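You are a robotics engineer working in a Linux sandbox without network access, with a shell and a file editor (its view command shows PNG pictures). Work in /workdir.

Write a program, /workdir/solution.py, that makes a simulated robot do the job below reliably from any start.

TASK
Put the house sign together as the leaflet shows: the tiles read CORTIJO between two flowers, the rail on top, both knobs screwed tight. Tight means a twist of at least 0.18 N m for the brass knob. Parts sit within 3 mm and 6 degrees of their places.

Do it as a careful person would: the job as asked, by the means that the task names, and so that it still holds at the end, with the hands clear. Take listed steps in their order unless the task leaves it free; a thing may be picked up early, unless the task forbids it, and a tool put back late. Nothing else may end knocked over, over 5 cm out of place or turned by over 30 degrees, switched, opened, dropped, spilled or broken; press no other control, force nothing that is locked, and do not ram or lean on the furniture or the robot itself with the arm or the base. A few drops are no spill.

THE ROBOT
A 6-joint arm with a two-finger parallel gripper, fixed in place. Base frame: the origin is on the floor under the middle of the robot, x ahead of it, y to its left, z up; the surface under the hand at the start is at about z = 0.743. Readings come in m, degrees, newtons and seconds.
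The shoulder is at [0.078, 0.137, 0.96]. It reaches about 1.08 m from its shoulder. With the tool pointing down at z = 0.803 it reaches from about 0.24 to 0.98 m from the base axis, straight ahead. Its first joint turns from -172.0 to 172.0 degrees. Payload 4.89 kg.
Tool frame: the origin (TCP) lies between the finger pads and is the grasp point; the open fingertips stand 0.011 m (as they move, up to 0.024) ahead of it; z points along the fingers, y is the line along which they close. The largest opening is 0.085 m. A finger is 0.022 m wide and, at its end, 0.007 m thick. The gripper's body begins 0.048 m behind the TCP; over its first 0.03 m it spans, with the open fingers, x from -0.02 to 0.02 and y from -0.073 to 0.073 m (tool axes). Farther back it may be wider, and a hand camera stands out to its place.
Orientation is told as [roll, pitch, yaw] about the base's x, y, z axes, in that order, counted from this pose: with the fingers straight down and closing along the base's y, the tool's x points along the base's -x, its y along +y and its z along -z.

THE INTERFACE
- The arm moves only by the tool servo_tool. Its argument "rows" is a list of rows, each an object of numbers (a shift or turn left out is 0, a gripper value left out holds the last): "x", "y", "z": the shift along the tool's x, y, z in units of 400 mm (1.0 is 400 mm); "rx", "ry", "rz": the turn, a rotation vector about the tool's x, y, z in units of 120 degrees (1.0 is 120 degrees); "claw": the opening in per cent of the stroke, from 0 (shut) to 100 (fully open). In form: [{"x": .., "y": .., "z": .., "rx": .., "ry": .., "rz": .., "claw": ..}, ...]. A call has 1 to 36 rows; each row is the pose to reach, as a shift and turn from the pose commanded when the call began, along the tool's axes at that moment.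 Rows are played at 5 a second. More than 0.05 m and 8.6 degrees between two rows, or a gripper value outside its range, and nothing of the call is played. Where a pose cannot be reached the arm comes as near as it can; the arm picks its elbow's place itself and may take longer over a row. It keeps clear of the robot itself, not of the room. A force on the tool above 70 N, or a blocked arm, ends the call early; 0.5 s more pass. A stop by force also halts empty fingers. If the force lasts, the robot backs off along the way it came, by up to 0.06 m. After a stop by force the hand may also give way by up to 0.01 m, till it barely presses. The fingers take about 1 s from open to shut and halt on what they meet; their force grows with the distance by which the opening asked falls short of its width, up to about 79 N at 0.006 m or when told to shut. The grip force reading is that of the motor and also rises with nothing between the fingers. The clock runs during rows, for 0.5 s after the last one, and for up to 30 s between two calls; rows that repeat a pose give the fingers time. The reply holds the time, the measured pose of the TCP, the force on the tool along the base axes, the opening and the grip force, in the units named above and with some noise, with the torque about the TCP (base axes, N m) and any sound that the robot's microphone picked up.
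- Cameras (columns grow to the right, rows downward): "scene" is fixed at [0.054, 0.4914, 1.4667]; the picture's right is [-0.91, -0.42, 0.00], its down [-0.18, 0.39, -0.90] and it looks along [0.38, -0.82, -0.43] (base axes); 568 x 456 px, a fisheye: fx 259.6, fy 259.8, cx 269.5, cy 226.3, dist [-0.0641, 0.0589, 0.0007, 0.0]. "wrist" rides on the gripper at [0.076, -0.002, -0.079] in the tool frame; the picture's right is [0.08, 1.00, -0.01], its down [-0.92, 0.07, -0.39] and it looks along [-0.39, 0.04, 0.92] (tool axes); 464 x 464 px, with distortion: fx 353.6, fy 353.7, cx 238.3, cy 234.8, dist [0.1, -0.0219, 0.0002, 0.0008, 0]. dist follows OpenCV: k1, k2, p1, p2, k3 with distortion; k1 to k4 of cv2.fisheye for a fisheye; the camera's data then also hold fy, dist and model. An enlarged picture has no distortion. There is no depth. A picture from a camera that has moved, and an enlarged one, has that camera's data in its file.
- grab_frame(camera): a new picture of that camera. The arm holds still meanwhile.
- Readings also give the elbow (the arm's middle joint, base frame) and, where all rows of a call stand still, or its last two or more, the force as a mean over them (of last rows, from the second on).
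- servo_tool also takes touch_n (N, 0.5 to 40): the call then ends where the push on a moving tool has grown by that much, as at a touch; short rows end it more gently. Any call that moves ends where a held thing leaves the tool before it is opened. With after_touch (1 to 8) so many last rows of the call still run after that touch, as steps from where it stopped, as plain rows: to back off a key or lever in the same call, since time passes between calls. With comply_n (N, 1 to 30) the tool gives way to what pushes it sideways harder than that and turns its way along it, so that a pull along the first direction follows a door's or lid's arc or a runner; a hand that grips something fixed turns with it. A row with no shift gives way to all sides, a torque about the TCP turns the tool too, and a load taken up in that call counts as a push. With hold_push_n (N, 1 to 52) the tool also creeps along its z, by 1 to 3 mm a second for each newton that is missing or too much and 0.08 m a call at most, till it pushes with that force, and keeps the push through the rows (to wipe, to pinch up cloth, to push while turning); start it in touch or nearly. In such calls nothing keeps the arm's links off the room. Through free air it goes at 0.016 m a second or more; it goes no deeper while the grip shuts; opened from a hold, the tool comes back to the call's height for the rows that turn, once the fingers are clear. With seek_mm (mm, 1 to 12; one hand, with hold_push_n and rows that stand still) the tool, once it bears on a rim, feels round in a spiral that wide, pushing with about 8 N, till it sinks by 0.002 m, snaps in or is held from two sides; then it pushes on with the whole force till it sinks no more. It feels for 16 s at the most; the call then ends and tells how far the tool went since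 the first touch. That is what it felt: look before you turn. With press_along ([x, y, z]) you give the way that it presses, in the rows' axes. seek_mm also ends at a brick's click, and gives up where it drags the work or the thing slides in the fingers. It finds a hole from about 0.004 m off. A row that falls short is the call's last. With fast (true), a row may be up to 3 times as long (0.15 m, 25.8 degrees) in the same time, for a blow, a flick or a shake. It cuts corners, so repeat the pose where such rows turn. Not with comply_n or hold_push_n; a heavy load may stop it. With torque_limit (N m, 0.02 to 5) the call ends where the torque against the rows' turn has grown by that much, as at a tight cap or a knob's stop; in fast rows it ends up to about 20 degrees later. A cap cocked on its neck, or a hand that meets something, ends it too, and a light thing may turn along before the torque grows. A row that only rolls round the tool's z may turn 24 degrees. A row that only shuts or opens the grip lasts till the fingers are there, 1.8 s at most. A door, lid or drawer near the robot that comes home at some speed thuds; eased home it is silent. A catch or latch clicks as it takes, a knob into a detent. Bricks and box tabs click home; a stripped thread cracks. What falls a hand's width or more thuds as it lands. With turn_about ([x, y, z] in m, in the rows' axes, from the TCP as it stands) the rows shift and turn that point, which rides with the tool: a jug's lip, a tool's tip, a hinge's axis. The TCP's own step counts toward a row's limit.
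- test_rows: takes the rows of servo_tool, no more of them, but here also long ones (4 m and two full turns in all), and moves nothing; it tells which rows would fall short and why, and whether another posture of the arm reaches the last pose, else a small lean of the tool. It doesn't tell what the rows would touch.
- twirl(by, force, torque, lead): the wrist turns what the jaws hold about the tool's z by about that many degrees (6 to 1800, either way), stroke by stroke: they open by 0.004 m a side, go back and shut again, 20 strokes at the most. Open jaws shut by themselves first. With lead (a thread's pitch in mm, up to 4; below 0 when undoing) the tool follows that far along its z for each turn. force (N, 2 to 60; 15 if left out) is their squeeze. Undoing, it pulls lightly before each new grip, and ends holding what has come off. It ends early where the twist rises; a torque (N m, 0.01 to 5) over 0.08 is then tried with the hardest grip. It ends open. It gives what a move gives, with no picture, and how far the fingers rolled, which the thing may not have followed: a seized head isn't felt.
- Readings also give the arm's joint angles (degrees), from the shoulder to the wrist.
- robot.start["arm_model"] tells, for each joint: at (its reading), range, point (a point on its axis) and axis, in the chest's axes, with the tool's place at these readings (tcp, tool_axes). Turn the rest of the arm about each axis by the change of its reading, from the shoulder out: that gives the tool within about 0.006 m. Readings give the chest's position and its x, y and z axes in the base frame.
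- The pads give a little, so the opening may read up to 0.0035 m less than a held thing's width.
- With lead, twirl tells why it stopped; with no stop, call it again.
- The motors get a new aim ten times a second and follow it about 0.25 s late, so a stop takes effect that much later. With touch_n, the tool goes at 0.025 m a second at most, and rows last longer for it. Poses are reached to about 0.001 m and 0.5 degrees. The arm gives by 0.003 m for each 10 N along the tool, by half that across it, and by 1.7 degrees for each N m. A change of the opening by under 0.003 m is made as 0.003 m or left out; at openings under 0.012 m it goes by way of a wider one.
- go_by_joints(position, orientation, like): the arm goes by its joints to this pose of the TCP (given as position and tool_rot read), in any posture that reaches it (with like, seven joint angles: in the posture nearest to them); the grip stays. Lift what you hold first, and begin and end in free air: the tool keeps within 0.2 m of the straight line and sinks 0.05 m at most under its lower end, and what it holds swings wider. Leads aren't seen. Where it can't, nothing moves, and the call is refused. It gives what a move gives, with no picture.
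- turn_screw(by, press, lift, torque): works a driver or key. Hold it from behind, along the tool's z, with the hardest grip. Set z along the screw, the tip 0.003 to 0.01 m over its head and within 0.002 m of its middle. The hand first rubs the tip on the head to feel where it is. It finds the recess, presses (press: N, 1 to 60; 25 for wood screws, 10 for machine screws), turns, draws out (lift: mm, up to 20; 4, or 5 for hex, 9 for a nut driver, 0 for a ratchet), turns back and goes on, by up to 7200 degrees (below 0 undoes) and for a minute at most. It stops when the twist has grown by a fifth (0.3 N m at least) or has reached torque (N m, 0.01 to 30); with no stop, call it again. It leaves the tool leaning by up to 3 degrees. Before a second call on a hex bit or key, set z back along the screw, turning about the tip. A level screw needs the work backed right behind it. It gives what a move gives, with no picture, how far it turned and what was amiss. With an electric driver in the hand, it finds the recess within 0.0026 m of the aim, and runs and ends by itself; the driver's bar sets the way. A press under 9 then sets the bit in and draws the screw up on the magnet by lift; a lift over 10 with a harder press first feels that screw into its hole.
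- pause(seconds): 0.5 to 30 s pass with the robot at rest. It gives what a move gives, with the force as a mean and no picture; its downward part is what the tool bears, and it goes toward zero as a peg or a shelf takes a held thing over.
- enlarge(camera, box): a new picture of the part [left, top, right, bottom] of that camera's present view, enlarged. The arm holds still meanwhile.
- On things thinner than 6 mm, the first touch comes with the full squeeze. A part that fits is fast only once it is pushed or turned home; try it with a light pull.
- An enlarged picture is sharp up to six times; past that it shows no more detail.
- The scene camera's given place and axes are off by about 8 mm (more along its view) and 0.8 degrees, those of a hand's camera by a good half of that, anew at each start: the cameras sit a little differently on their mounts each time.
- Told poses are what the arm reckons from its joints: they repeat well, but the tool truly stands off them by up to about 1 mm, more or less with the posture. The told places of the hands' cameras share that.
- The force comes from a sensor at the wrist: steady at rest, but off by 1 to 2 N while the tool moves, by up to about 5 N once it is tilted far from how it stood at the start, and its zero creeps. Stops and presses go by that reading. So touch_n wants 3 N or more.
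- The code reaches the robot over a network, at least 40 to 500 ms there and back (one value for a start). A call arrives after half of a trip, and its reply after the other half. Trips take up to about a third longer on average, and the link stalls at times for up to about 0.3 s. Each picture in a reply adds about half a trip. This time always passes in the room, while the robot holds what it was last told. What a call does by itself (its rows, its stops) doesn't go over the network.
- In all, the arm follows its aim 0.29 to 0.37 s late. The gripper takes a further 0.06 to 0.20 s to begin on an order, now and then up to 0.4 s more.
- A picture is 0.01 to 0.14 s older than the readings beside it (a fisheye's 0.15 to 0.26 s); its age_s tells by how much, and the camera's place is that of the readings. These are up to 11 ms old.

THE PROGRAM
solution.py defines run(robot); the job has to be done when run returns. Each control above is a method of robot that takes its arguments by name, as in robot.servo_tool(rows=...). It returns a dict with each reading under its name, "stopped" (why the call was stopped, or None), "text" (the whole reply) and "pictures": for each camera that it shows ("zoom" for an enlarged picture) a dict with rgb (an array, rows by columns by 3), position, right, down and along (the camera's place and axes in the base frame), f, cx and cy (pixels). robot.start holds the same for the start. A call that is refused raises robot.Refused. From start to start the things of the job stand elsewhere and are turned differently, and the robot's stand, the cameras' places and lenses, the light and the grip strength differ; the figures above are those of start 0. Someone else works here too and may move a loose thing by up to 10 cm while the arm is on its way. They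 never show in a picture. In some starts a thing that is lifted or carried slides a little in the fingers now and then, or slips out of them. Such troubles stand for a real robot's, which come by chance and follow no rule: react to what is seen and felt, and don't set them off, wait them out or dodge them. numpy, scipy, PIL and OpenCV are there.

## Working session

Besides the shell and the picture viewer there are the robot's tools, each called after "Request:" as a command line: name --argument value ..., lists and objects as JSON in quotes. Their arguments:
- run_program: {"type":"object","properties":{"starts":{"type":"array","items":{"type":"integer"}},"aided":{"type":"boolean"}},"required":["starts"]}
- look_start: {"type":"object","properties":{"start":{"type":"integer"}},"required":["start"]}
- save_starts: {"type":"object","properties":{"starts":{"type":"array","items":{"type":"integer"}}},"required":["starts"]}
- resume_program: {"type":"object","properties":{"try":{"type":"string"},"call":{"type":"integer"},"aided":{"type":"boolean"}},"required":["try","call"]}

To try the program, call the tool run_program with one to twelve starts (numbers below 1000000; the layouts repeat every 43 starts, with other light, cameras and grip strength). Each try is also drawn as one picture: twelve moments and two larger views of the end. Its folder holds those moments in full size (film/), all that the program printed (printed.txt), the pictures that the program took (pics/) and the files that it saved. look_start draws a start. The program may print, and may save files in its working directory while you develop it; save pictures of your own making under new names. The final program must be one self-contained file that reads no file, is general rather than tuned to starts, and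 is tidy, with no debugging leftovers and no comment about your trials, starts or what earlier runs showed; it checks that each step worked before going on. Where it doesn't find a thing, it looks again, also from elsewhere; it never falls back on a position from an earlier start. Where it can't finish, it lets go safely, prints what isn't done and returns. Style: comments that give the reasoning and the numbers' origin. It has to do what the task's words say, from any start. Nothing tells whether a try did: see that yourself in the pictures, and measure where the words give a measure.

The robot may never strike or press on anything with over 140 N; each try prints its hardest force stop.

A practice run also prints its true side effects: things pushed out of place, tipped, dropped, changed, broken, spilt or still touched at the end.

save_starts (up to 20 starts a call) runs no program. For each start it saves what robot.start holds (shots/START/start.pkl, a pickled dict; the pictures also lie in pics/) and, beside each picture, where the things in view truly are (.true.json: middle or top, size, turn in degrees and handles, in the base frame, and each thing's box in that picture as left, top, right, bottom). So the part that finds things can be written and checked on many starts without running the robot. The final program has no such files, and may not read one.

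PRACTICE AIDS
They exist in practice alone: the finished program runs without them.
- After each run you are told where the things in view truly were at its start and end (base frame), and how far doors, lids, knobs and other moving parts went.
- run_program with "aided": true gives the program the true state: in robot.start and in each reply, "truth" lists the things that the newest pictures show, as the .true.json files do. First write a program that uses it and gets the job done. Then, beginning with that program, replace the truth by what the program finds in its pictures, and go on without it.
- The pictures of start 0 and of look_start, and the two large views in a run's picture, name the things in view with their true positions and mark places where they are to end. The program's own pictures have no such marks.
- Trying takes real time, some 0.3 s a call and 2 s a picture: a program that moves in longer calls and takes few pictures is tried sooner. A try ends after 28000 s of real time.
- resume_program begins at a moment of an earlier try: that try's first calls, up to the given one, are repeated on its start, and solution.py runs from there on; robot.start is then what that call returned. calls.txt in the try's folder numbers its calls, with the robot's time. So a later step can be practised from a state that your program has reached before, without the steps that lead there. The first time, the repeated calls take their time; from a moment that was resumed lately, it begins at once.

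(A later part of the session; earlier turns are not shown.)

```bash
cd /workdir && cat src/60_bench.py src/70_grasp.py
```

```text
# ---------------------------------------------------------------- getting about above the table

@lru_cache(maxsize=None)
def finger_points(opening_mm):
    """Points on the fingers' surfaces, closer together than a tile is thick."""
    points = []
    for solid in finger_boxes(opening_mm * MM):
        lines = [np.linspace(low, high, int((high - low) / (6.5 * MM)) + 2) for low, high in solid.T]
        lattice = np.stack(np.meshgrid(*lines), -1).reshape(-1, 3)
        points.append(lattice[((lattice == solid[0]) | (lattice == solid[1])).any(1)])
    return np.concatenate(points)


def pad_axes(across):
    """For fingers that close along this line: a level way between them, that line, and the steepest way between them."""
    up = unit(Z - across[2] * across)
    return np.column_stack([np.cross(across, up), across, up])


def way_up(tool, lift):
    """The stations that take open fingers off a thing: along their pads, then straight up."""
    clear = tool.shifted(25 * MM * pad_axes(tool.R[:, 1])[:, 2])
    return clear, clear.at_height(tool.p[2] + lift)


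class Area:
    """A convex area, seen from above, that grows as places are added."""

    def __init__(self):
        self.outline = np.zeros((0, 2))

    def add(self, points):
        points = np.concatenate([self.outline, np.reshape(points, (-1, 3))[:, :2]])
        self.outline = cv2.convexHull(points.astype(np.float32))[:, 0].astype(float)

    def beyond(self, points):
        """How far the points lie outside; below 0 inside."""
        outward = unit(np.roll(self.outline, -1, axis=0) - self.outline)[:, ::-1] * (1, -1)
        outward = np.concatenate([outward, unit(outward + np.roll(outward, 1, axis=0))])  # blunts the corners
        return (np.asarray(points)[..., :2] @ outward.T - (self.outline @ outward.T).max(0)).max(-1)


class Bench:
    """What is known of the table and the things on it, and how the hand gets about above them."""

    def __init__(self, arm, lens):
        self.arm, self.lens = arm, lens
        self.table = TOLD_TABLE  # until the first survey measures it
        self.frame, self.loose = None, []
        self.clutter = []  # holders and the like, whose places are only inferred
        self.fitted = {}  # the parts in the frame, with their poses in its coordinates
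        self.held = None  # the part in the hand, with its pose in the tool's coordinates
        self.top = Area()  # where parts have stood, so that there is table top
        self.room = Area()  # that, and all between it and the robot

    def assembly(self, frame):
        return [frame] + [part.moved(frame.pose * part.pose) for part in self.fitted.values()]

    def parts(self):
        return (self.assembly(self.frame) if self.frame else []) + self.loose

    def things(self, but=None):
        return [thing for thing in self.parts() + self.clutter if thing is not but]

    def in_hand(self):
        return [self.held.moved(self.arm.pose * self.held.pose)] if self.held else []

    def strike(self, thing):
        self.frame = None if thing is self.frame else self.frame
        self.loose = [other for other in self.loose if other is not thing]

    def note_place(self, thing):
        self.top.add(thing.corners())
        self.room.add(thing.corners())

    def bulk(self, tool):
        """Balls round the gripper's body, the camera and the wrist joints: their centres and radii."""
        forearm, first, _ = self.arm.posture(tool)
        palm = [(0, y * MM, -68 * MM) for y in (-45, -22, 0, 22, 45)]
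        shank = [(0, 0, z * MM) for z in (-100, -140, -190)]
        joints = [self.arm.wrist(tool), forearm + self.arm.side * towards(first + 90), forearm]
        return (np.array([*tool.out(palm + shank), self.lens.at(tool).out(-12 * MM * Z), *joints]),
                np.repeat([20, 42, 30, 60, 90], [5, 3, 1, 1, 2]) * MM)

    def outermost(self, tool):
        """Points that stick out below and to the sides: of the fingers, the camera and what is held."""
        fingers = corners(box(12, 50, (0, 24)))
        camera = self.lens.at(Pose()).out(corners(box(22, 22, (-30, 5))))
        return tool.out(np.concatenate([fingers, camera] + ([self.held.corners()] if self.held else [])))

    def has_room(self, tool):
        """Walls and the leaflet's easel may stand just outside the parts. The wrist, with the forearm
        beside it, keeps over them; the hand may stand out further the higher it is, as the easel leans back."""
        centres, radii = self.bulk(tool)
        hand = self.room.beyond(centres) + radii - 0.45 * (centres[:, 2] - self.table)
        return self.room.beyond(self.arm.wrist(tool)) < 0.04 and hand[:-3].max() < 0.05

    def crowding(self, tool, grasp, thing):
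        """A cost for how near the hand comes to other things on its way down to the pose; inf if it can't get there."""
        clear, above = way_up(tool, grasp.lift)
        if (norm(swing(-Z, tool.R[:, 2])) > 65 or not self.arm.reaches(tool, above, tool.shifted(grasp.lift * Z))
                or not self.has_room(tool)):
            return np.inf
        fingers = tool.out(np.concatenate([finger_points(round(gap / MM)) for gap in (grasp.width, grasp.opening)]))
        points, radii = joined(self.bulk(tool), (fingers, np.zeros(len(fingers))))
        if (points[:, 2] - radii).min() < self.table + 1 * MM or self.lens.at(tool).p[2] < self.table + 45 * MM:
            return np.inf
        # Nothing here overhangs but the frame's rings, so the end of the way and one place above it will do.
        points, radii = joined((points, radii), (points + clear.p - tool.p, radii))
        cost = 0.0
        for other in self.things(but=thing):
            near = slice(None) if other.distance(tool.p) < 0.09 else radii > 0
            gap = (other.distance(points[near]) - radii[near]).min()
            if gap < 0.5 * MM and other not in self.clutter:
                return np.inf
            cost += 6 * np.exp(-gap / (2 * MM)) + np.exp(-gap / (15 * MM))
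        return cost

    def free_height(self):
        """3 cm above everything known, and above a frame not yet found."""
        return 0.03 + max([self.table + 0.095] + [thing.corners()[:, 2].max() for thing in self.things()])

    def raised(self, tool):
        return self.arm.drawn_in(tool.shifted(max(0, self.free_height() - self.outermost(tool)[:, 2].min()) * Z))

    def go(self, *stations, **options):
        if not self.arm.move(*stations, **options):
            raise Trouble(f"a move ended early: {self.arm.reply['stopped'] or 'out of reach'}")

    def travel(self, goal, opening=None):
        """Up, across above everything, and down. For a wide turn the hand first comes in, away from the easel."""
        stations = [self.raised(self.arm.pose), self.raised(goal)]
        if abs(self.arm.posture(goal)[2] - self.arm.roll) > 20:
            sweep = max(norm((self.outermost(pose) - self.arm.wrist(pose))[:, :2]).max() for pose in stations)
            stations[1:1] = [self.arm.drawn_in(pose, 0.87 - sweep) for pose in stations]
        stations.append(goal)
        stations = [b for a, b in zip([self.arm.pose] + stations, stations)
                    if b is goal or norm(b.p - a.p) > 3 * MM or a.angle_to(b) > 1]
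        self.go(*stations, step=0.03 if self.held else FREE_STEP, opening=opening, rest=1)

    def free_places(self, thing):
        """Level poses on the table with much room round them, at an easy distance, the best first."""
        long = thing.shape is RAIL
        spots = Grid(self.top.outline.mean(0), 0.5, 0.02).places(self.table).reshape(-1, 3)
        places = [upright(spot, yaw) for spot in spots[self.top.beyond(spots) < 0]
                  for yaw in range(0, 180, 15 if long else 180)]
        line = np.outer(np.linspace(-RAIL_HALF, RAIL_HALF, 15) * MM if long else [0], X)
        points = np.array([place.out(line) for place in places])
        room = np.min([other.distance(points).min(1) for other in self.things(but=thing)], axis=0)
        outside = self.room.beyond(points).max(1)
        rating = np.minimum(room, 0.1) - 0.15 * abs(self.arm.radius(points.mean(1)) - 0.62) - 0.1 * outside
        best = []
        for i in np.argsort(-rating):
            if (room[i] > (0.025 if long else 0.055) and outside[i] < 0 and len(best) < (24 if long else 6)
                    and all(norm(points[i] - points[j]).max() > 0.05 for j in best)):
                best.append(i)
        return [places[i] for i in best]

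# ---------------------------------------------------------------- ways to take hold

class Grasp:
    """The fingers close along the line across on a point of the thing, with their tips depth beyond it. They
    point down, but for a tilt round that line. lean tips the hand sideways; a standing tile follows that as the
    fingers shut, other things are held by their edges. All lengths are given in mm."""

    def __init__(self, thing, point, across, width, gap, depth, lift, tilt=0, lean=0, cost=0.0):
        self.width = width * MM * thing.scale
        self.opening, self.lift = min(STROKE, self.width + 2 * gap * MM), lift * MM
        self.cost = cost + abs(tilt) / 8 + (lean / 3) ** 2
        point, (along, _, up) = thing.out(np.array(point) * MM), pad_axes(across).T
        axes = pad_axes(across) @ pointing(0, tilt)
        square = Pose(point - (tip_reach(self.width) - depth * MM) * axes[:, 2], axes)
        tool = square.turned(lean * along, point)
        tips = tool.out(corners(box(11.5, self.opening / 2 / MM + 8, (0, tip_reach(self.width) / MM))))
        rise = max(0, thing.corners()[:, 2].min() + 2 * MM - tips[:, 2].min()) * up / up[2]  # keeps them off the table
        shut = square if thing.shape is TILE and thing.stands else tool
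        self.tool = thing.pose.inverse() * tool.shifted(rise)  # the tool in the thing's coordinates
        self.hold = shut.shifted(rise).inverse() * thing.pose  # the held thing in the tool's


def tile_grasps(tile):
    """By the faces. Between close neighbours the fingers open less, go in only with their thin ends,
    or keep to one side."""
    return [Grasp(tile, (x, 0, TILE_HEIGHT - depth), side * tile.pose.R[:, 1], TILE_THICK, gap, 0, 70, tilt, lean,
                  abs(x) / 4 + (7 - gap) / 3 + (22 - depth) / 4)
            for side, x, (gap, depth), tilt, lean in product(
                (1, -1), (0, -4, 4, -9, 9, -13, 13, -17, 17), ((7, 22), (3.5, 22), (3.5, 4)), range(-32, 33, 8),
                (0, -4, 4, -8, 8))]


def rail_grasps(rail, offsets=(0, -15, 15), leans=(0,)):
    """Across the middle, where it balances."""
    return [Grasp(rail, (x, 0, 0), side * rail.pose.R[:, 1], RAIL_WIDTH, gap, 6, 30, tilt, lean,
                  (x / 12) ** 2 + (8 - gap) / 2)
            for side, x, gap, tilt, lean in product((1, -1), offsets, (8, 3), range(-42, 43, 6), leans)]


def awkward_rail_grasps(rail):
    """Off its middle or by its edges it may tip or slip, so these are best used low over the table."""
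    return rail_grasps(rail, range(-60, 61, 15), (0, -4, 4, -8, 8, -12, 12))


def frame_grasps(frame):
    """Across both walls of its channel."""
    return [Grasp(frame, (0, 0, 18), side * frame.pose.R[:, 1], 14.5, 9, 8, 30, tilt)
            for side, tilt in product((1, -1), range(-30, 31, 6))]


def knob_grasps(knob, tilts=(0,)):
    """By the band, from any side. The knob is round, so in the hand it is the same from all of them."""
    grasps = []
    for yaw, gap, tilt in product(range(0, 360, 15), (9, 4), tilts):
        across = knob.pose.R @ towards(yaw + 90)
        grasps.append(Grasp(knob, (0, 0, 11.5), across, KNOB_WIDTH, gap, 8.5, 45, tilt, cost=(9 - gap) / 4))
        grasps[-1].hold = grasps[-1].hold * upright((0, 0, 0), yaw)
    return grasps


def fitting_grasps(thing):
    """The grasps from which the thing can go straight into the sign."""
    if thing.shape is RAIL:
        return rail_grasps(thing) if thing.pose.R[2, 2] > 0.65 else []
    return (tile_grasps if thing.shape is TILE else knob_grasps)(thing) if thing.stands else []


def fallen_grasps(thing):
    """A tile or knob that doesn't stand is taken across any of its widths that lies nearly level;
    where it is propped up on something, also off its middle or with less of the fingers."""
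    x, y, z = thing.pose.R.T
    if thing.shape is KNOB:
        middle, spans = 15.5, [(y, KNOB_WIDTH, 0)]
    else:
        middle, spans = TILE_HEIGHT / 2, [(z, TILE_HEIGHT, 0)]
        spans += [(*span, shift) for span in ((x, TILE_WIDTH), (y, TILE_THICK)) for shift in (0, -12, 12, 22)]
    return [Grasp(thing, (0, 0, middle + shift), side * across, width, gap, depth, 45, tilt,
                  cost=(9 - gap) / 4 + abs(shift) / 3 + 5.5 - depth)
            for (across, width, shift), side, (gap, depth), tilt in product(
                spans, (1, -1), ((9, 5.5), (4, 5.5), (4, 1.5)), range(-60, 61, 15)) if abs(across[2]) < 0.6]


def detours(bench, thing):
    """Moves on the table that make a thing easier to fit, the most helpful first: grasps, and goals for them."""
    places = bench.free_places(thing)
    if thing.shape is RAIL:
        # It tips from its side onto its lips at 43 degrees, and from its back onto its side at 62. Over the
        # table the hand can't lean that far, so it takes hold leaning the other way.
        roll = 90 * round(heading(thing.pose.R[2, :0:-1]) / 90)
        axis, width, lean = (2, RAIL_THICK + RAIL_LIP, 22) if abs(roll) == 90 else (1, RAIL_WIDTH, 16)
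        if not roll:
            yield awkward_rail_grasps(thing), [thing.resting(place.R @ turn(yaw * Z), place.p)
                                               for place in places for yaw in (0, 180)]
        for by, lean in [(lean + 46, lean), (0, 0)] * bool(roll):
            yield ([Grasp(thing, (x, 0, -1), side * thing.pose.R[:, axis], width + lean / 10, 4, -2, 30, tilt,
                          way * lean, (x / 12) ** 2)
                    for side, way, x, tilt in product((1, -1), (1, -1), range(-45, 46, 15), range(-30, 31, 10))],
                   [thing.resting(place.R @ turn(yaw * Z) @ turn((roll - np.sign(roll) * by) * X),
                                  place.p + by / 9 * MM * Z) for place in places for yaw in (0, 180)])
        return
    standing = [place * upright((0, 0, 0), yaw) for place in places for yaw in range(0, 360, 30)]
    if thing.stands:
        yield tile_grasps(thing) if thing.shape is TILE else knob_grasps(thing, range(-24, 25, 8)), standing
        return
    yield fallen_grasps(thing), standing
    # With its top end towards the robot, the hand has the most room to lean over that end.
    yield fallen_grasps(thing), [
        thing.resting(turn((bench.arm.bearing(place.p) + 180) * Z) @ ON_SIDE @ turn(roll * Z), place.p)
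        for place in places for roll in range(0, 360, 90)]


def plans(bench, thing, grasps, goals):
    """Grasps that work both where the thing is and at one of the goals: cost, grasp, the goal's number."""
    for grasp in sorted(grasps, key=lambda grasp: grasp.cost):
        cost = grasp.cost + bench.crowding(thing.pose * grasp.tool, grasp, thing)
        if cost < np.inf:
            roll = bench.arm.posture(thing.pose * grasp.tool)[2]
            tools = [goal * grasp.hold.inverse() for goal in goals]
            costs = [bench.crowding(tool, grasp, thing) + abs(bench.arm.posture(tool)[2] - roll) / 300
                     + (norm(swing(-Z, tool.R[:, 2])) / 45) ** 4 + 0.5 * number / len(tools) for number, tool in enumerate(tools)]
            if min(costs, default=np.inf) < np.inf:
                yield cost + min(costs), grasp, int(np.argmin(costs))


def best_plan(bench, thing, grasps, goals):
    return min(islice(plans(bench, thing, grasps, goals), 24), key=lambda plan: plan[0], default=None)


def stud_overreach(arm, frame):
    """The fingers must point straight down over both studs, from 2 cm above a knob's first place there."""
    tools = [Pose(frame.out(np.array([end * STUD, 0, STUD_TOP + 45]) * MM), DOWN) for end in (-1, 1)]
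    return max(map(arm.overreach, tools))


def rail_overreach(arm, rail):
    """The hand must get at the rail's middle, leaning only along it."""
    axes = [pointing(rail.pose.yaw + side, tilt) for side in (0, 180) for tilt in (-36, 36)]
    return min(arm.overreach(Pose(rail.pose.p + 0.03 * Z - 0.02 * tool[:, 2], tool)) for tool in axes)


def nearer_places(bench, bar, overreach):
    """A few poses that bring the frame or the rail within reach by the shortest free
    way, and leave room to grip the other parts."""
    low, high = bar.shape.boxes[:, 0].min(0), bar.shape.boxes[:, 1].max(0)
    rim = strokes(box_lines(np.array([low, np.append(high[:2], low[2] + 6 * MM)]), foot=False), 8 * MM)[0]

    def after(move, share=1.0):
        return bar.moved(bar.pose * upright(share * MM * np.append(move[:2], 0), share * move[2]))

    def works(move):
        moved = after(move)
        if overreach(bench.arm, moved) > -6 * MM or bench.room.beyond(moved.out(rim)).max() > 0.015:
            return False
        way = np.concatenate([after(move, share).out(rim) for share in (0.25, 0.5, 0.75)])
        return (all(other.distance(moved.out(rim)).min() > 0.01 for other in bench.things(but=bar))
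                and all(other is bar or moved.distance(other.middle) > 0.038 and other.distance(way).min() > 3 * MM
                        for other in bench.parts()))

    moves = sorted(product(range(-210, 211, 15), range(-120, 121, 8), range(-24, 25, 2)),
                   key=lambda move: norm(np.array(move) * (1, 1, 2)))
    return [after(move).pose for move in islice(filter(works, moves), 8)]
```

```bash
cd /workdir && cat src/85_hand.py src/40_parts.py src/00_head.py
```

```text
# ---------------------------------------------------------------- picking and placing

class Hand:
    """Takes things, carries them and sets them down, looking and feeling at each stage."""

    def __init__(self, scout):
        self.scout, self.bench, self.arm, self.lens = scout, scout.bench, scout.arm, scout.lens
        self.grasp, self.origin = None, None  # of what it holds

    def pick(self, thing, grasp):
        arm, bench = self.arm, self.bench
        bench.travel(bench.raised(thing.pose * grasp.tool), min(STROKE, grasp.opening + 0.02))
        # A last look, with the hand turned as it will grip. The middle of a long part tells only how far aside it is.
        long = thing.shape in (FRAME, RAIL)
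        view = self.lens.look() if long else self.lens.look(thing.corners(), 15 * MM)
        spin = 0 if long or thing.shape is KNOB and thing.stands else 5
        fit(thing, [view], (4, 2, 1.2), (0 if long else 5, 5, 0, 0, 0, spin, 0), bench.parts(), turn(thing.pose.yaw * Z))
        if not thing.seen(0.1):
            self.scout.lose(thing)
            raise Trouble(f"the {thing.name} isn't where it was")
        tool = thing.pose * grasp.tool
        clear, above = way_up(tool, grasp.lift)
        bench.go(above, step=0.02, opening=grasp.opening)
        arrived = arm.move(clear, tool, step=5 * MM, touch_n=6) or norm(arm.pose.p - tool.p) < 2 * MM
        if not arrived:
            tips = arm.pose.out([(0, side * (arm.opening / 2 + 4 * MM), tip_reach(arm.opening)) for side in (-1, 1)])
            bench.clutter += [Thing(BUMP, Pose(tip, pad_axes(tool.R[:, 1])), 1.0) for tip in tips]
        if not arrived or not -3.5 * MM < arm.grip(0) - grasp.width < 2.5 * MM:  # the pads give by up to 3.5 mm
            felt = f"the fingers shut to {arm.opening / MM:.1f} mm" if arrived else "the hand was stopped"
            arm.grip(grasp.opening)
            arm.move(*way_up(arm.pose, grasp.lift), step=0.01)
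            self.scout.lose(thing)
            raise Trouble(f"{felt} at the {thing.name}")
        # The hand may have stopped a little off; across the fingers the grip takes that up.
        hold = grasp.hold.shifted(arm.pose.into(tool.p) * (1, 0, 1))
        bench.strike(thing)
        bench.held, self.grasp, self.origin = thing.moved(hold), grasp, thing.pose
        bench.go(arm.pose.shifted(15 * MM * Z), step=5 * MM)
        bench.go(arm.pose.at_height(above.p[2]), step=0.015)

    def tool_for(self, goal):
        return goal * self.bench.held.pose.inverse()

    def carry(self, goal):
        """Brings the thing high over the goal and sees how it sits in the fingers now."""
        arm, bench = self.arm, self.bench
        bench.travel(bench.raised(self.tool_for(goal)))
        if arm.opening < self.grasp.width - 3.5 * MM:
            raise Trouble(f"the {bench.held.name} has left the fingers")
        held, long, axes = bench.in_hand()[0], bench.held.shape is RAIL, pad_axes(arm.pose.R[:, 1])
        held.shape = WHOLE_TILE if held.shape is TILE else held.shape
        view = self.lens.look(held.corners(), 15 * MM)
        still = fit(held, [view], (1.5, 1), (0, 1, 0, 0, 0, 1 if long else 0, 0), axes=axes)
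        # Things slide down. A tile shows too few edges to tell its tilt as well, and the rail's ends are out of sight.
        slid = best_of(fit(still.moved(still.pose.shifted(-sink * MM * axes[:, 2])), [view], (2, 1),
                           (0, 0, 3, 0, 0, 0, 0), axes=axes) for sink in range(-4, 21, 4))
        fit(slid, [view], (1.5, 1), (0, 0, 3, 0, 5, 0, 0) if long else (2, 0, 3, 0, 0, 0, 0), axes=axes)
        print('  hold', (still.pose.into(slid.pose.p) * 1000).round(1), turn_of(still.pose.R.T @ slid.pose.R).round(1), '%.2f %.2f' % (still.match, slid.match), true_hold(bench))  #DEV
        has_slid = slid.match > still.match + 0.15 and norm(slid.pose.p - still.pose.p) > 2 * MM
        bench.held.pose = arm.pose.inverse() * (slid if has_slid else still).pose

    def lower(self, goal, entry, touch):
        """Straight down from entry above the goal until it touches. Returns how far short of the goal that is."""
        arm, tool = self.arm, self.tool_for(goal)
        self.bench.go(tool.shifted((entry + 5 * MM) * Z), step=0.015)
        self.bench.go(tool.shifted(entry * Z))  # a short last move is the most exact
        arm.move(arm.pose.at_height(tool.p[2] - 4 * MM), step=2 * MM, touch_n=touch)
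        print('  lower', (goal.into((arm.pose * self.bench.held.pose).p) * 1000).round(1), arm.reply['stopped'])  #DEV
        return arm.pose.p[2] - tool.p[2]

    def insert(self, goal, entry, slack, touch, shifts):
        """Lowers the thing at each of the shifts (x and y in mm, yaw) in turn, until it gets within slack of the goal."""
        for x, y, yaw in shifts:
            if self.lower(goal * upright((x * MM, y * MM, 0), yaw), entry, touch) < slack:
                return
            self.bench.go(self.arm.pose.at_height(self.tool_for(goal).p[2] + entry), step=5 * MM)
        raise Trouble(f"the {self.bench.held.name} doesn't go down into its place")

    def release(self, goal):
        """Lets go and rises. Returns the thing, entered as standing at the goal."""
        arm, bench = self.arm, self.bench
        thing, bench.held = bench.held.moved(goal), None
        if thing.shape is FRAME:
            bench.frame = thing
        else:
            bench.loose.append(thing)
        arm.grip(self.grasp.opening)
        bench.go(*map(arm.drawn_in, way_up(arm.pose, self.grasp.lift)), step=0.012)
        return thing

    def nudge(self, bar, grasps, goals):
        """Moves the frame or the rail a short way, low over the table. Tells whether there was a way to."""
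        plan = best_plan(self.bench, bar, grasps, goals)
        if plan:
            _, grasp, number = plan
            self.pick(bar, grasp)
            self.bench.go(self.tool_for(goals[number]).shifted(grasp.lift * Z), step=0.01, degrees=2)
            self.insert(goals[number], 0.015, 5 * MM, 10 if bar.shape is FRAME else 6, [(0, 0, 0)])
            self.bench.note_place(self.release(goals[number]))
        return bool(plan)

    def rearrange(self, thing):
        """Moves a part on the table so that it is easier to fit, and sees how it has come to rest.
        Tells whether there was a way to."""
        for grasps, goals in detours(self.bench, thing):
            plan = best_plan(self.bench, thing, grasps, goals)
            if plan:
                _, grasp, number = plan
                self.pick(thing, grasp)
                self.carry(goals[number])
                self.insert(goals[number], 0.02, 4 * MM, 4, [(0, 0, 0)])
                self.scout.lose(self.release(goals[number]))
                self.scout.take_stock()
                return True
        return False

    def fetch(self, name, goals):
        """Takes a part so that it can go to one of the goals, and returns which. A part that lies
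        on its side is stood up first, and one that is awkward to get at is first moved to a free place."""
        for _ in range(6):  # a tile that lies on its face may take five moves
            things = sorted((thing for thing in self.bench.loose if thing.name == name),
                            key=lambda thing: (not thing.stands, norm(thing.pose.p - goals[0].p)))
            for thing in things:
                plan = best_plan(self.bench, thing, fitting_grasps(thing), goals)
                if plan:
                    self.pick(thing, plan[1])
                    return plan[2]
            if not any(map(self.rearrange, things)):
                break
        raise Trouble(f"there is no way to take the {name} to its place")

    def put_away(self):
        """After trouble: sets down what the hand still holds, or notes where it was lost."""
        arm, bench = self.arm, self.bench
        if not bench.held:
            return
        arm.feel()
        held = bench.in_hand()[0]
        axes = levelled(held.pose.R)
        if arm.opening < 3 * MM:  # thinner than any part
            bench.held = None
            self.scout.lose(held.moved(held.resting(axes, np.append(held.middle[:2], bench.table))))
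            return
        places = [] if held.shape is FRAME else bench.free_places(held)
        goals = (held.resting(place.R @ turn((yaw - held.pose.yaw) * Z) @ axes, place.p)
                 for place in places for yaw in range(0, 360, 180 if held.shape is RAIL else 45))
        goal = next((goal for goal in goals if bench.crowding(self.tool_for(goal), self.grasp, None) < 3), self.origin)
        tool = self.tool_for(goal)
        bench.travel(bench.raised(tool))
        # It may hang lower than is known, so all of the way down is felt.
        arm.move(tool.shifted(self.grasp.lift * Z), tool.shifted(-4 * MM * Z), step=4 * MM, touch_n=5)
        self.scout.lose(self.release(goal))

# ---------------------------------------------------------------- the parts
# Sizes in mm, measured in enlarged pictures of a kit whose tiles are 60 mm tall. A kit's parts share
# one scale, which is found from its frame. x runs the way that the sign reads, -y is its front.

TILE_WIDTH, TILE_THICK, TILE_HEIGHT = 30.2, 7.2, 59.8
PITCH = 33.5  # from pocket to pocket
POCKET_FLOOR, LIP_TOP, WALL_TOP = 12.0, 23.0, 36.4
STUD, POST_TOP, STUD_TOP, STUD_RADIUS = 160.7, 72.1, 89.5, 3.0  # STUD: from the frame's middle
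RAIL_HALF, RAIL_WIDTH, RAIL_THICK, RAIL_LIP = 171.5, 17.8, 5.5, 7.5
KNOB_WIDTH = 24.8
KNOB_PROFILE = [(0, 9), (4, 9), (7, 12.4), (16, 12.4), (21.6, 9), (24, 4), (28, 5), (33, 1)]  # height, radius


def tile_shape():
    """Its origin is the middle of its foot."""
    body = box(TILE_WIDTH / 2, TILE_THICK / 2, (0, TILE_HEIGHT))
    shown = box(TILE_WIDTH / 2, TILE_THICK / 2, (20, TILE_HEIGHT))  # a holder or a pocket hides the rest
    lines = box_lines(shown, foot=False)
    top, sides = [[line for line in lines if (line[0][2] == line[1][2]) == level] for level in (True, False)]
    return Shape([body], joined(strokes(top, 2.4 * MM), strokes(sides, 6 * MM)))


def frame_shape():
    """Its origin is the middle of its underside."""
    plate = box(177.5, 35, (0, 6))
    posts = [box((end * STUD - 7.8, end * STUD + 7.8), 7.8, (6, POST_TOP)) for end in (-1, 1)]
    rings = [box((end * 168, end * 192.5), 2.5, (30, 70)) for end in (-1, 1)]
    studs = [box((end * STUD - 3, end * STUD + 3), 3, (POST_TOP, STUD_TOP)) for end in (-1, 1)]
    walls = [box(150.5, (-7, -4), (6, LIP_TOP)), box(150.5, (4, 7), (6, WALL_TOP))]
    sides, ends = [[line for line in box_lines(plate, foot=False) if line[0][k] != line[1][k]] for k in (0, 1)]
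    return Shape([plate, *posts, *rings, *studs, *walls],
                 joined(strokes(sides, 9 * MM), strokes(ends, 4 * MM),
                        *[strokes(box_lines(post, foot=False), 4 * MM) for post in posts]))


def rail_shape():
    """Its origin is the middle of the face that rests on the posts; the lips hang below that."""
    bar = box(RAIL_HALF, RAIL_WIDTH / 2, (0, RAIL_THICK))
    lips = [box(150.5, (side * 5.5, side * 7.6), (-RAIL_LIP, 1)) for side in (-1, 1)]
    profile = np.array([(150.5, 4.2, 0), (150.5, 4.2, -3), (150.5, 7.5, -RAIL_LIP), (150.5, 7.5, 0)]) * MM
    lip_lines = [*zip(profile, profile * (-1, 1, 1)), *zip(profile, profile[1:])]
    lip_lines += [(a * (-1, 1, 1), b * (-1, 1, 1)) for a, b in lip_lines[len(profile):]]
    lines = box_lines(bar) + [*np.array(lip_lines), *np.array(lip_lines) * (1, -1, 1)]
    holes = [ring(np.array([end * STUD, 0, z]) * MM, 3.9 * MM, 12) for end in (-1, 1) for z in (0, RAIL_THICK)]
    return Shape([bar, *lips],
                 joined(*[strokes([(a, b)], 6 * MM if norm(b - a) > 0.1 else 2.5 * MM) for a, b in lines], *holes))


class KnobShape(Shape):
    """A turned part. Its origin is the middle of its foot, where the thread opens."""

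    enough = 0.54  # brass mirrors the wood round it, so it may match only 0.6; bare wood gives up to 0.5

    def __init__(self, profile=KNOB_PROFILE):
        self.heights, self.radii = np.array(profile).T * MM
        creases = profile[:4] + profile[5:] + [(0, 4.2)]  # the dome is smooth; the thread's mouth is countersunk
        super().__init__([box(10, 10, (0, 24)), box(12.4, 5, (7, 16)), box(5, 12.4, (7, 16)), box(4, 4, (24, 33))],
                         joined(*[ring(z * MM * Z, r * MM, int(8 + 2 * r)) for z, r in creases]))

    def edges(self, eye):
        lines = []
        for z0, z1, r0, r1 in zip(self.heights, self.heights[1:], self.radii, self.radii[1:]):
            # A cone's outline runs where its surface normal is square to the line of sight.
            cosine = (r0 + (r1 - r0) * (eye[2] - z0) / (z1 - z0)) / (norm(eye[:2]) + 1e-9)
            for side in (-1, 1) if abs(cosine) < 1 else ():
                spoke = towards(heading(eye) + side * np.degrees(np.arccos(cosine)))
                lines.append((r0 * spoke + z0 * Z, r1 * spoke + z1 * Z))
        points, tangents = joined((self.points, self.tangents), *[strokes([line], 2.2 * MM) for line in lines])
        way = points[:, None] + unit(eye - points)[:, None] * np.geomspace(0.7 * MM, 30 * MM, 14)[:, None]
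        inside = norm(way[..., :2]) < np.interp(way[..., 2], self.heights, self.radii, 0, 0) - 0.15 * MM
        return points[~inside.any(1)], tangents[~inside.any(1)]


TILE, FRAME, RAIL, KNOB = tile_shape(), frame_shape(), rail_shape(), KnobShape()
WHOLE_TILE = Shape(TILE.boxes, joined(*[strokes([(a, b)], norm(b - a) / 6.5) for a, b in box_lines(TILE.boxes[0])]))
HOLDER = Shape([box(24, 13, (0, 16)), box(24, 28, (0, 5.5))], ((), ()))  # the piece of a holder round one tile
BUMP = Shape([box(8, 3, (-10, 0))], ((), ()))  # something unseen that a fingertip has met
ON_SIDE = turn(90 * Y)  # the axes of a part that lies with its top end towards x
"""Puts the house sign together: nine tiles, the top rail, two brass knobs."""
from collections import Counter
from functools import lru_cache, partial
from itertools import islice, product

import cv2
import numpy as np
from scipy import ndimage
from scipy.optimize import least_squares
from scipy.spatial.transform import Rotation

MM = 0.001
X, Y, Z = np.eye(3)
DOWN = np.diag([-1.0, 1.0, -1.0])  # the tool's axes at roll = pitch = yaw = 0


class Trouble(Exception):
    """A step did not work; the text says what was seen or felt."""


# ---------------------------------------------------------------- geometry

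def norm(v):
    return np.linalg.norm(v, axis=-1)


def unit(v):
    return v / (norm(v)[..., None] + 1e-12)


def wrap(degrees):
    return (degrees + 180.0) % 360.0 - 180.0


def heading(v):
    return np.degrees(np.arctan2(v[1], v[0]))


def towards(degrees):
    return np.array([np.cos(np.radians(degrees)), np.sin(np.radians(degrees)), 0.0])


def turn(vector):
    """The rotation matrix of a rotation vector in degrees."""
    return cv2.Rodrigues(np.radians(np.asarray(vector, float)))[0]


def turn_of(matrix):
    return Rotation.from_matrix(matrix).as_rotvec(degrees=True)


def swing(a, b):
    """The shortest rotation vector that takes direction a to direction b."""
    axis = np.cross(a, b)
    return unit(axis) * np.degrees(np.arctan2(norm(axis), a @ b))


class Pose:
    """A place p and axes R (as columns)."""

    def __init__(self, p=(0, 0, 0), R=np.eye(3)):
        self.p, self.R = np.array(p, float), np.array(R, float)

    def __mul__(self, other):
        return Pose(self.p + self.R @ other.p, self.R @ other.R)

    def inverse(self):
        return Pose(-self.R.T @ self.p, self.R.T)

    def out(self, points):
        """From this pose's own coordinates to those that it is given in."""
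        return np.asarray(points, float) @ self.R.T + self.p

    def into(self, points):
        return (np.asarray(points, float) - self.p) @ self.R

    def shifted(self, by):
        return Pose(self.p + by, self.R)

    def at_height(self, z):
        return self.shifted((z - self.p[2]) * Z)

    def turned(self, vector, about=None):
        about = self.p if about is None else about
        return Pose(about + turn(vector) @ (self.p - about), turn(vector) @ self.R)

    def angle_to(self, other):
        return norm(turn_of(self.R.T @ other.R))

    @property
    def yaw(self):
        return heading(self.R[:, 0])


def upright(p, yaw):
    return Pose(p, turn(yaw * Z))


def levelled(axes):
    """The axes, turned until the steepest of them points straight up or down."""
    steepest = axes[:, np.argmax(abs(axes[2]))]
    return turn(swing(steepest * np.sign(steepest[2]), Z)) @ axes


def pointing(yaw, pitch=0.0):
    """Tool axes with the fingers down, then raised by pitch towards the heading yaw."""
    return turn(yaw * Z) @ turn(-pitch * Y) @ DOWN
```

```bash
cd /workdir && cat src/80_scout.py
```

```text
# ---------------------------------------------------------------- looking

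KIT = Counter([*SIGN, "frame", "rail", "knob", "knob"])

# Views that show each place within half a metre of the frame from at least three sides: the TCP's distance
# from the base, its bearing from the frame's, its height, the hand's yaw from that bearing, and its pitch.
SURVEY = [(0.62, -25, 0.35, 120, -15), (0.74, -20, 0.35, 80, -15), (0.82, 5, 0.32, 80, 5), (0.62, 5, 0.35, 80, 5),
          (0.74, 10, 0.35, 40, 5), (0.5, -20, 0.35, 40, 5), (0.5, -20, 0.35, 0, 5), (0.56, 0, 0.35, -80, 5),
          (0.56, 30, 0.35, -40, 5), (0.74, 30, 0.35, -40, 5), (0.74, 30, 0.35, -80, 5), (0.74, 5, 0.35, -80, 5),
          (0.74, -10, 0.35, -120, 5), (0.74, 25, 0.35, -165, -5)]


def slanting(yaw, degrees):
    """A line of sight that leans from straight down towards the heading yaw."""
    return pointing(yaw, degrees)[:, 2]


def best_of(things):
    return max(things, key=lambda thing: thing.match)


def showing(views, point):
    return [view for view in views if view.shows(view.project([point]))[0]]


def overlaps(thing, other):
    return other.distance(np.vstack([thing.middle, 0.3 * thing.middle + 0.7 * thing.corners()[:8]])).min() < 0


def settle(guess, views, table, others):
    """The part's best fit to close views. It counts as raised or tilted only if that
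    fits clearly better than any way of lying flat on the table."""
    def fits(poses, freedom):
        parts = [guess.moved(pose) for pose in poses]
        for reaches in (8, 4, 2, 1.2), (3, 1.5, 1):
            parts = sorted((fit(part, views, reaches, freedom, others) for part in parts),
                           key=lambda part: -part.evidence)[:3]
        return parts

    def on_table(part, axes):
        return part.resting(axes, np.append(part.middle[:2], table))

    if guess.shape is KNOB:
        ways = [np.eye(3)] + [turn(yaw * Z) @ ON_SIDE for yaw in range(0, 360, 30)]
    else:
        ways = [levelled(guess.pose.R) @ turn(roll * X) for roll in ((0, 90, 180, 270) if guess.shape is RAIL else [0])]
    flat = fits([on_table(guess, axes) for axes in ways], (10, 10, 0, 0, 0, 20, 0))
    best = flat[0]
    raised = [part.pose.shifted(rise * MM * Z) for part in flat for rise in (4, 12)]
    if guess.shape is RAIL:
        tilted = [guess.pose * Pose(R=turn(roll * X)) for roll in range(0, 360, 30)]
    else:
        ends = guess.out(np.outer(guess.shape.boxes[0][:, 2], Z))
        tilted = [guess.pose] + [guess.pose.turned(tilt * axis, end) for tilt, axis, end in
                                 product((-48, -32, -16, 16, 32, 48), guess.pose.R.T[:2], ends)]
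    for poses, freedom in ((raised, (10, 10, 8, 0, 0, 20, 0)), (raised + tilted, ANYHOW)):
        part = fits(poses, freedom)[0]
        if part.evidence > 1.3 * best.evidence and part.seen(-0.05):
            best = part
    level = best.moved(on_table(best, levelled(best.pose.R)))
    if norm(level.corners() - best.corners()).max() < 4 * MM:  # heights far out are seen up to 3 mm wrong
        best.pose = level.pose
    best.pose = best.pose.shifted(max(0, table - best.corners()[:, 2].min()) * Z)
    if best.shape is KNOB and not best.stands:
        best.pose = best.pose * upright((0, 0, 0), heading(-best.pose.R[2]))  # it is round, so its y can be level
    return best


class Scout:
    """Finds and checks the parts with the wrist camera, and keeps the bench's record of them."""

    def __init__(self, bench):
        self.bench, self.arm, self.lens = bench, bench.arm, bench.lens
        self.outlook = self.arm.wrist(self.arm.pose)
        self.bearing = None  # of the frame, once the camera is calibrated
        self.last_frame = None
        self.wood = 0.0  # the warmth of the table's colour
        self.lost = []  # things struck from the record, as they were last known

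    def inspect(self, points, line=-Z, margin=15 * MM, nearest=0.17, screens=()):
        """Looks at the points as nearly along the line as there is room for, past the screens;
        failing any such place, from where the hand is."""
        points = np.reshape(points, (-1, 3))
        bench, camera = self.bench, self.lens.at(Pose()).R
        first, floor = self.arm.bearing(points.mean(0)) - 10, bench.free_height() + tip_reach(0)
        options = []
        for yaw, pitch, row in product(range(0, 360, 15), range(-30, 31, 10), (-0.4, -0.15, 0.1, 0.3, 0.5)):
            axes = pointing(yaw, pitch)
            astray = np.degrees(np.arccos(min(1, line @ axes @ camera @ unit(np.array([0, row, 1])))))
            cost = astray / 12 + (astray / 10) ** 2 + abs(pitch) / 20 + abs(wrap(first - yaw) - self.arm.roll) / 120
            options += [(cost + distance / 0.08 + 12 * abs(row + 0.15) * margin / distance, axes, distance, row)
                        for distance in nearest * 1.22 ** np.arange(6)]
        best, least = None, np.inf
        for cost, axes, distance, row in sorted(options, key=lambda option: option[0]):
            if cost > least:
                break
            tool = self.lens.aimed(points.mean(0), axes, distance, row)
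            if floor < tool.p[2] < bench.table + 0.35 and self.arm.reaches(tool) and bench.has_room(tool):
                cost += 12 * np.mean(~in_sight(self.lens.at(tool).p, points, screens))
                if cost < least:
                    best, least = tool, cost
        if best:
            bench.travel(best, STROKE)
        return self.lens.look(points, margin)

    def glance(self, tool, *detail):
        """A picture from high up. Falling short of the pose does no harm, but meeting something does."""
        if not self.arm.move(self.arm.drawn_in(tool), opening=STROKE, rest=1) and self.arm.reply["stopped"]:
            raise Trouble(f"a move ended early: {self.arm.reply['stopped']}")
        return self.lens.look(*detail)

    def survey(self, bearing):
        tools = [Pose(self.arm.around(radius, bearing + aside, self.bench.table + height),
                      pointing(bearing + aside + yaw, pitch)) for radius, aside, height, yaw, pitch in SURVEY]
        self.bench.room.add([self.arm.base, *map(self.arm.wrist, tools)])
        return [self.glance(tool) for tool in tools]

    def spot_frame(self):
        """The frame's bearing. The hand first turns on the spot where it began, as there it is known to have room."""
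        arm, views = self.arm, []
        bearing, radius = arm.bearing(self.outlook), arm.radius(self.outlook)

        def facing(yaw):
            return Pose(wrist + arm.hand * slanting(yaw, 12), pointing(yaw, 12))

        for _ in range(4):
            wrist = arm.around(radius, bearing, TOLD_TABLE + 0.585)
            views += [self.glance(facing(bearing + yaw)) for yaw in range(-105, 106, 30)]
            for _, pose in dark_bars(views, Grid(wrist, 1.0, 6 * MM), TOLD_TABLE + 6 * MM, 0.33, 0.06, 0.04):
                if 0.4 < arm.radius(pose.p) < 1.15 and abs(arm.bearing(pose.p)) < 85:  # where the arm can work
                    view = self.glance(facing(heading(pose.p - wrist)), pose.p, 0.26)
                    frame = max((fit(Thing(FRAME, pose.at_height(TOLD_TABLE) * Pose(along * X), scale), [view],
                                     (24, 12, 6, 3), (25, 25, 0, 0, 0, 6, 0.05))
                                 for along, scale in product((-0.025, 0, 0.025), (0.95, 1.05))),
                                key=lambda frame: frame.evidence)
                    print('  spot %.2f b %.0f m %.2f e %.0f' % (_, arm.bearing(pose.p), frame.match, frame.evidence))  #DEV
                    if frame.seen() and frame.evidence > 35:  # most of it shows, and matches
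                        return arm.bearing(frame.pose.p)
            bearing, radius = bearing + np.clip(25 - bearing, -20, 20), 0.55  # towards the scene camera's field
        raise Trouble("the frame is nowhere to be seen")

    def missing(self):
        return KIT - Counter(thing.name for thing in self.bench.things())

    def missing_tiles(self):
        return [name for name in self.missing().elements() if name in SIGN]

    def lose(self, thing):
        self.bench.strike(thing)
        self.lost.append(thing)

    def first_look(self):
        """Calibrates the camera and finds the frame, and with it usually the whole kit. Returns the views."""
        arm, bench, bearing = self.arm, self.bench, self.spot_frame()
        views = self.survey(bearing)
        self.wood = np.median([warmth(view.rgb) for view in views])
        bench.table = calibrate(self.lens, views, arm.around(0.72, bearing + 5, 0))
        self.search(views, arm.around(0.76, bearing + 5, 0), 0.62)
        if not bench.frame:
            raise Trouble("what looked like the frame is something else")
        self.bearing = arm.bearing(bench.frame.pose.p)
        return views

    def look_round(self, centre, views):
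        """Adds five views from all round the place, and searches there."""
        centre = np.append(centre[:2], self.bench.table + 0.03)
        views += [self.inspect(centre, slanting(self.arm.bearing(centre) + yaw, 22), 0.2, 0.36)
                  for yaw in range(-140, 141, 70)]
        self.search(views, centre, 0.36)

    def take_stock(self):
        """Searches until the whole kit is accounted for: where the missing parts were last and
        round there, then all over the table, then from nearer round its edges."""
        arm, bench = self.arm, self.bench
        views = self.first_look() if self.bearing is None else []
        surveyed = bool(views)
        while self.lost:
            thing = self.lost.pop(0)
            if self.missing()[thing.name] and bench.frame:
                self.examine(thing)
            if self.missing()[thing.name]:
                self.look_round(thing.middle, views)
        if self.missing() and not surveyed:
            bench.travel(bench.raised(arm.pose))
            views += self.survey(self.bearing)
            bench.loose = []  # others may have moved too, or been mistaken for the missing one
            self.search(views, arm.around(0.76, self.bearing + 5, 0), 0.62)
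        for aside, radius in product((-18, 24), (0.85, 0.6)):
            if self.missing():
                self.look_round(arm.around(radius, self.bearing + aside, 0), views)
        if self.missing():
            raise Trouble("not found: " + ", ".join(self.missing().elements()))

    def search(self, views, centre, half):
        if self.missing()["frame"]:
            self.find_frame(views, Grid(centre, half + 0.05, 4 * MM))
        if not self.bench.frame:
            return
        if self.missing()["rail"]:
            self.find_rail(views, Grid(centre, half + 0.1, 3 * MM))
        # The tiles are read last: by then it is known that there is room to look at them from behind.
        grid, count = Grid(centre, half, 1.25 * MM), len(self.missing_tiles())
        tiles = self.guess_tiles(views, grid) if count else []
        if self.missing()["knob"]:
            self.find_knobs(views, grid, tiles[:count])
        self.read_tiles(tiles, count, views)
        if self.missing_tiles():
            self.find_fallen_tiles(views, grid, tiles)

    def enter(self, thing):
        self.bench.loose.append(thing)
        self.bench.note_place(thing)

    def vacant(self, thing):
        """Whether the thing could be there: not in another, and not far outside the known room."""
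        return (self.bench.room.beyond(thing.middle) < 0.3
                and not any(overlaps(thing, other) for other in self.bench.parts()))

    def on_wood(self, thing, views):
        """Whether the table shows round the thing, and not the leaflet, which has drawings of the parts.
        Paper has at most a third of the wood's warmth."""
        rim = ring(np.append(thing.middle[:2], self.bench.table), 0.05, 24)[0]
        colours = [sample(view.rgb, view.project(rim))[view.shows(view.project(rim))] for view in views]
        return np.percentile(np.append(warmth(np.concatenate(colours)), 0), 70) > 0.55 * self.wood

    def measure(self, bar, freedom=ON_TABLE, others=()):
        """Fits the frame or the rail to close views of both its ends, from straight above, where heights don't matter."""
        height = POST_TOP if bar.shape is FRAME else 0
        ends = sorted(bar.out(np.array([(-STUD, 0, height), (STUD, 0, height)]) * MM),
                      key=lambda end: norm(end - self.arm.pose.p))
        views = [self.inspect(end, margin=40 * MM) for end in ends]
        others = [other for other in others if other is not bar]
        seen = best_of(fit(bar.moved(bar.pose), views, reaches, freedom, others)
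                       for reaches in ((2.5, 1.2), (5, 2.5, 1.2), (15, 8, 4, 2, 1.2)))
        bar.pose, bar.scale, bar.match = seen.pose, seen.scale, seen.match
        return bar

    def check_frame(self):
        frame = self.bench.frame
        if not self.measure(frame, others=self.bench.things()).seen(0.1):  # iron on iron is faint
            self.lose(frame)
            raise Trouble("the frame isn't where it was")

    def find_frame(self, views, grid):
        bench, old = self.bench, self.last_frame
        scales, stretch = ([old.scale], 0) if old else ((0.92, 0.97, 1.03, 1.09), 0.04)
        for _, pose in dark_bars(views, grid, bench.table + 6 * MM, 0.33, 0.06, 0.04):
            if old and abs(wrap(pose.yaw - old.pose.yaw)) > 90:
                pose = pose.turned(180 * Z)
            guesses = [Thing(FRAME, pose.at_height(bench.table), scale, "frame") for scale in scales]
            frame = best_of(fit(guess, views, (12, 6, 3, 1.5), (15, 15, 0, 0, 0, 5, stretch), bench.assembly(guess))
                            for guess in guesses)
            if frame.seen():
                bench.note_place(frame)
                self.measure(frame, (5, 5, 0, 0, 0, 2, stretch / 4), bench.assembly(frame))
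                if not bench.fitted:
                    sides = [self.inspect(frame.out(WALL_TOP * MM * Z), slanting(frame.pose.yaw + side, 28), 0.06)
                             for side in (-90, 90)]
                    if sum(wall_evidence(frame, view) for view in views + 3 * sides) < 0:
                        frame.pose = frame.pose.turned(180 * Z)
                bench.frame = self.last_frame = frame
                return

    def find_rail(self, views, grid):
        """It lies on the table, or after a fall perhaps with one end or both on the frame."""
        bench, scale = self.bench, self.bench.frame.scale
        for height, slopes in ((RAIL_LIP, [0]), (45, [-14, 14]), (POST_TOP + RAIL_LIP, [0])):
            z = bench.table + height * MM * scale
            for _, pose in dark_bars(views, grid, z + RAIL_THICK * MM, 2 * RAIL_HALF * MM * scale, 0.016, 0.014):
                guesses = [Thing(RAIL, pose.at_height(z) * Pose(R=turn(slope * Y)), scale, "rail") for slope in slopes]
                rail = best_of(fit(guess, views, (12, 6, 3), others=bench.parts()) for guess in guesses)
                fit(rail, views, (12, 6, 3, 1.5), ANYHOW, bench.parts())
                if rail.seen(0.15) and self.vacant(rail) and self.on_wood(rail, views) and self.examine(rail):
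                    return

    def guess_tiles(self, views, grid):
        """Tiles are told by their tops. They count as found only once their faces have been read."""
        scale, foot = self.bench.frame.scale, self.bench.table + 5.5 * MM  # in a holder
        tops = rectangles(views, grid, foot + TILE_HEIGHT * MM * scale, TILE_WIDTH * MM * scale,
                          TILE_THICK * MM * scale, 20)
        guesses = [fit(Thing(TILE, pose.at_height(foot), scale), showing(views, pose.p), (4, 2, 1.2), AT_ANY_HEIGHT)
                   for _, pose in tops]
        return [tile for tile in guesses if tile.seen() and self.vacant(tile)]

    def read_tiles(self, guesses, count, views):
        bench, close, likely = self.bench, [], guesses[:count]
        for tile in 2 * likely + guesses[count:count + 2]:  # a second round profits from the views of the first
            if self.missing_tiles() and self.vacant(tile):
                self.read(tile, views, close, bench.things() + [other for other in likely if not overlaps(tile, other)])
                if self.missing()[tile.name]:
                    self.enter(tile)
                    bench.clutter.append(Thing(HOLDER, tile.pose.at_height(bench.table), tile.scale))

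    def read(self, tile, views, close, screens):
        """Names the tile and turns its pose the right way round. Close views serve its neighbours too."""
        if tile.into(self.arm.base)[1] > 0:
            tile.pose = tile.pose.turned(180 * Z)  # the side towards the robot is the easier to see
        for look in (False, False, True, True):
            if look and read_face(tile, close, screens) is None:
                close.append(self.inspect(tile.out(FACE[::12, ::15]), slanting(tile.pose.yaw + 90, 42), 0.1,
                                          screens=screens))
            fit(tile, showing(views + close, tile.middle), (2, 1.2), AT_ANY_HEIGHT, screens)
            tile.name = read_face(tile, close, screens)
            if tile.name in SIGN:
                return
            tile.pose = tile.pose.turned(180 * Z)

    def find_fallen_tiles(self, views, grid, standing):
        """They lie on a long edge, or flat, perhaps propped up on something. One that
        seems to stand but can't be read may lean, or stand on its head."""
        bench, scale, guesses = self.bench, self.bench.frame.scale, list(standing)
        tile = Thing(WHOLE_TILE, Pose(), scale)
        for roll, rise in ((0, 0), (90, 0), (90, 8), (90, 16), (90, 24)):
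            width, height = np.roll((TILE_THICK, TILE_WIDTH), roll // 90) * MM * scale
            tops = rectangles(views, grid, bench.table + rise * MM + height, TILE_HEIGHT * MM * scale, width, 8)
            guesses += [fit(tile.moved(tile.resting(top.R @ ON_SIDE @ turn(roll * Z), top.p - height * Z)),
                            showing(views, top.p), (6, 3, 1.5), ANYHOW, bench.parts()) for _, top in tops]
        likely = (guess for guess in sorted(guesses, key=lambda guess: -guess.match)
                  if self.missing_tiles() and guess.seen(0.05) and self.vacant(guess) and self.on_wood(guess, views))
        for guess in islice(likely, 3):
            self.examine(guess)

    def find_knobs(self, views, grid, tiles):
        """A knob looks round however it lies. After a fall it may also lie on a holder."""
        bench, scale, tried = self.bench, self.bench.frame.scale, list(tiles)
        for rise, count in ((0, 5), (12 * MM, 2)):
            rounds = circles(views, grid, bench.table + rise + 14 * MM * scale, 13 * MM * scale, 16)
            guesses = (Thing(KNOB, pose.at_height(bench.table + rise), scale, "knob") for _, pose in rounds
                       if all(other.distance(pose.p) > (0.02 if other.shape is TILE else 0) for other in tried))
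            for guess in islice((g for g in guesses if self.vacant(g) and self.on_wood(g, views)), count):
                tried.append(guess)
                if self.examine(guess) and not self.missing()["knob"]:
                    return

    def examine(self, guess):
        """Looks from several sides whether such a part is there, and how it lies. Enters it if so."""
        bench, centre = self.bench, guess.middle
        if guess.shape is RAIL:
            sights = [(guess.out(end * STUD * MM * X), slanting(guess.pose.yaw + side, 30))
                      for end, side in ((-1, -90), (-1, 90), (1, 90), (1, -90))]
        else:
            sights = [(centre, slanting(self.arm.bearing(centre) + yaw, 25))
                      for yaw in ((-45, 45) if guess.shape is KNOB else (-135, -45, 45, 135))]
        views = [self.inspect(point, line, 45 * MM, screens=bench.things()) for point, line in sights]
        part = settle(guess, views, bench.table, bench.parts())
        if part.shape in (TILE, WHOLE_TILE):
            part = self.named(part, views)
        found = part.seen() and self.missing()[part.name] and self.vacant(part)
        if found:
            self.enter(part)
        return found

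    def named(self, found, views):
        """The tile turned so that it reads. One that lies on its face passes for a missing one until it stands."""
        for flip in (0 * X, 180 * Z, 180 * X, 180 * Y):
            tile = found.moved(found.pose.turned(found.pose.R @ flip, found.middle))
            tile.shape = TILE if tile.stands else WHOLE_TILE
            tile.name, tile.match = read_face(tile, views, self.bench.parts()), found.match
            if tile.name in SIGN:
                return tile
        if abs(tile.pose.R[2, 1]) > 0.3 and tile.seen(-0.07):
            tile.name = self.missing_tiles()[0]
        return tile
```

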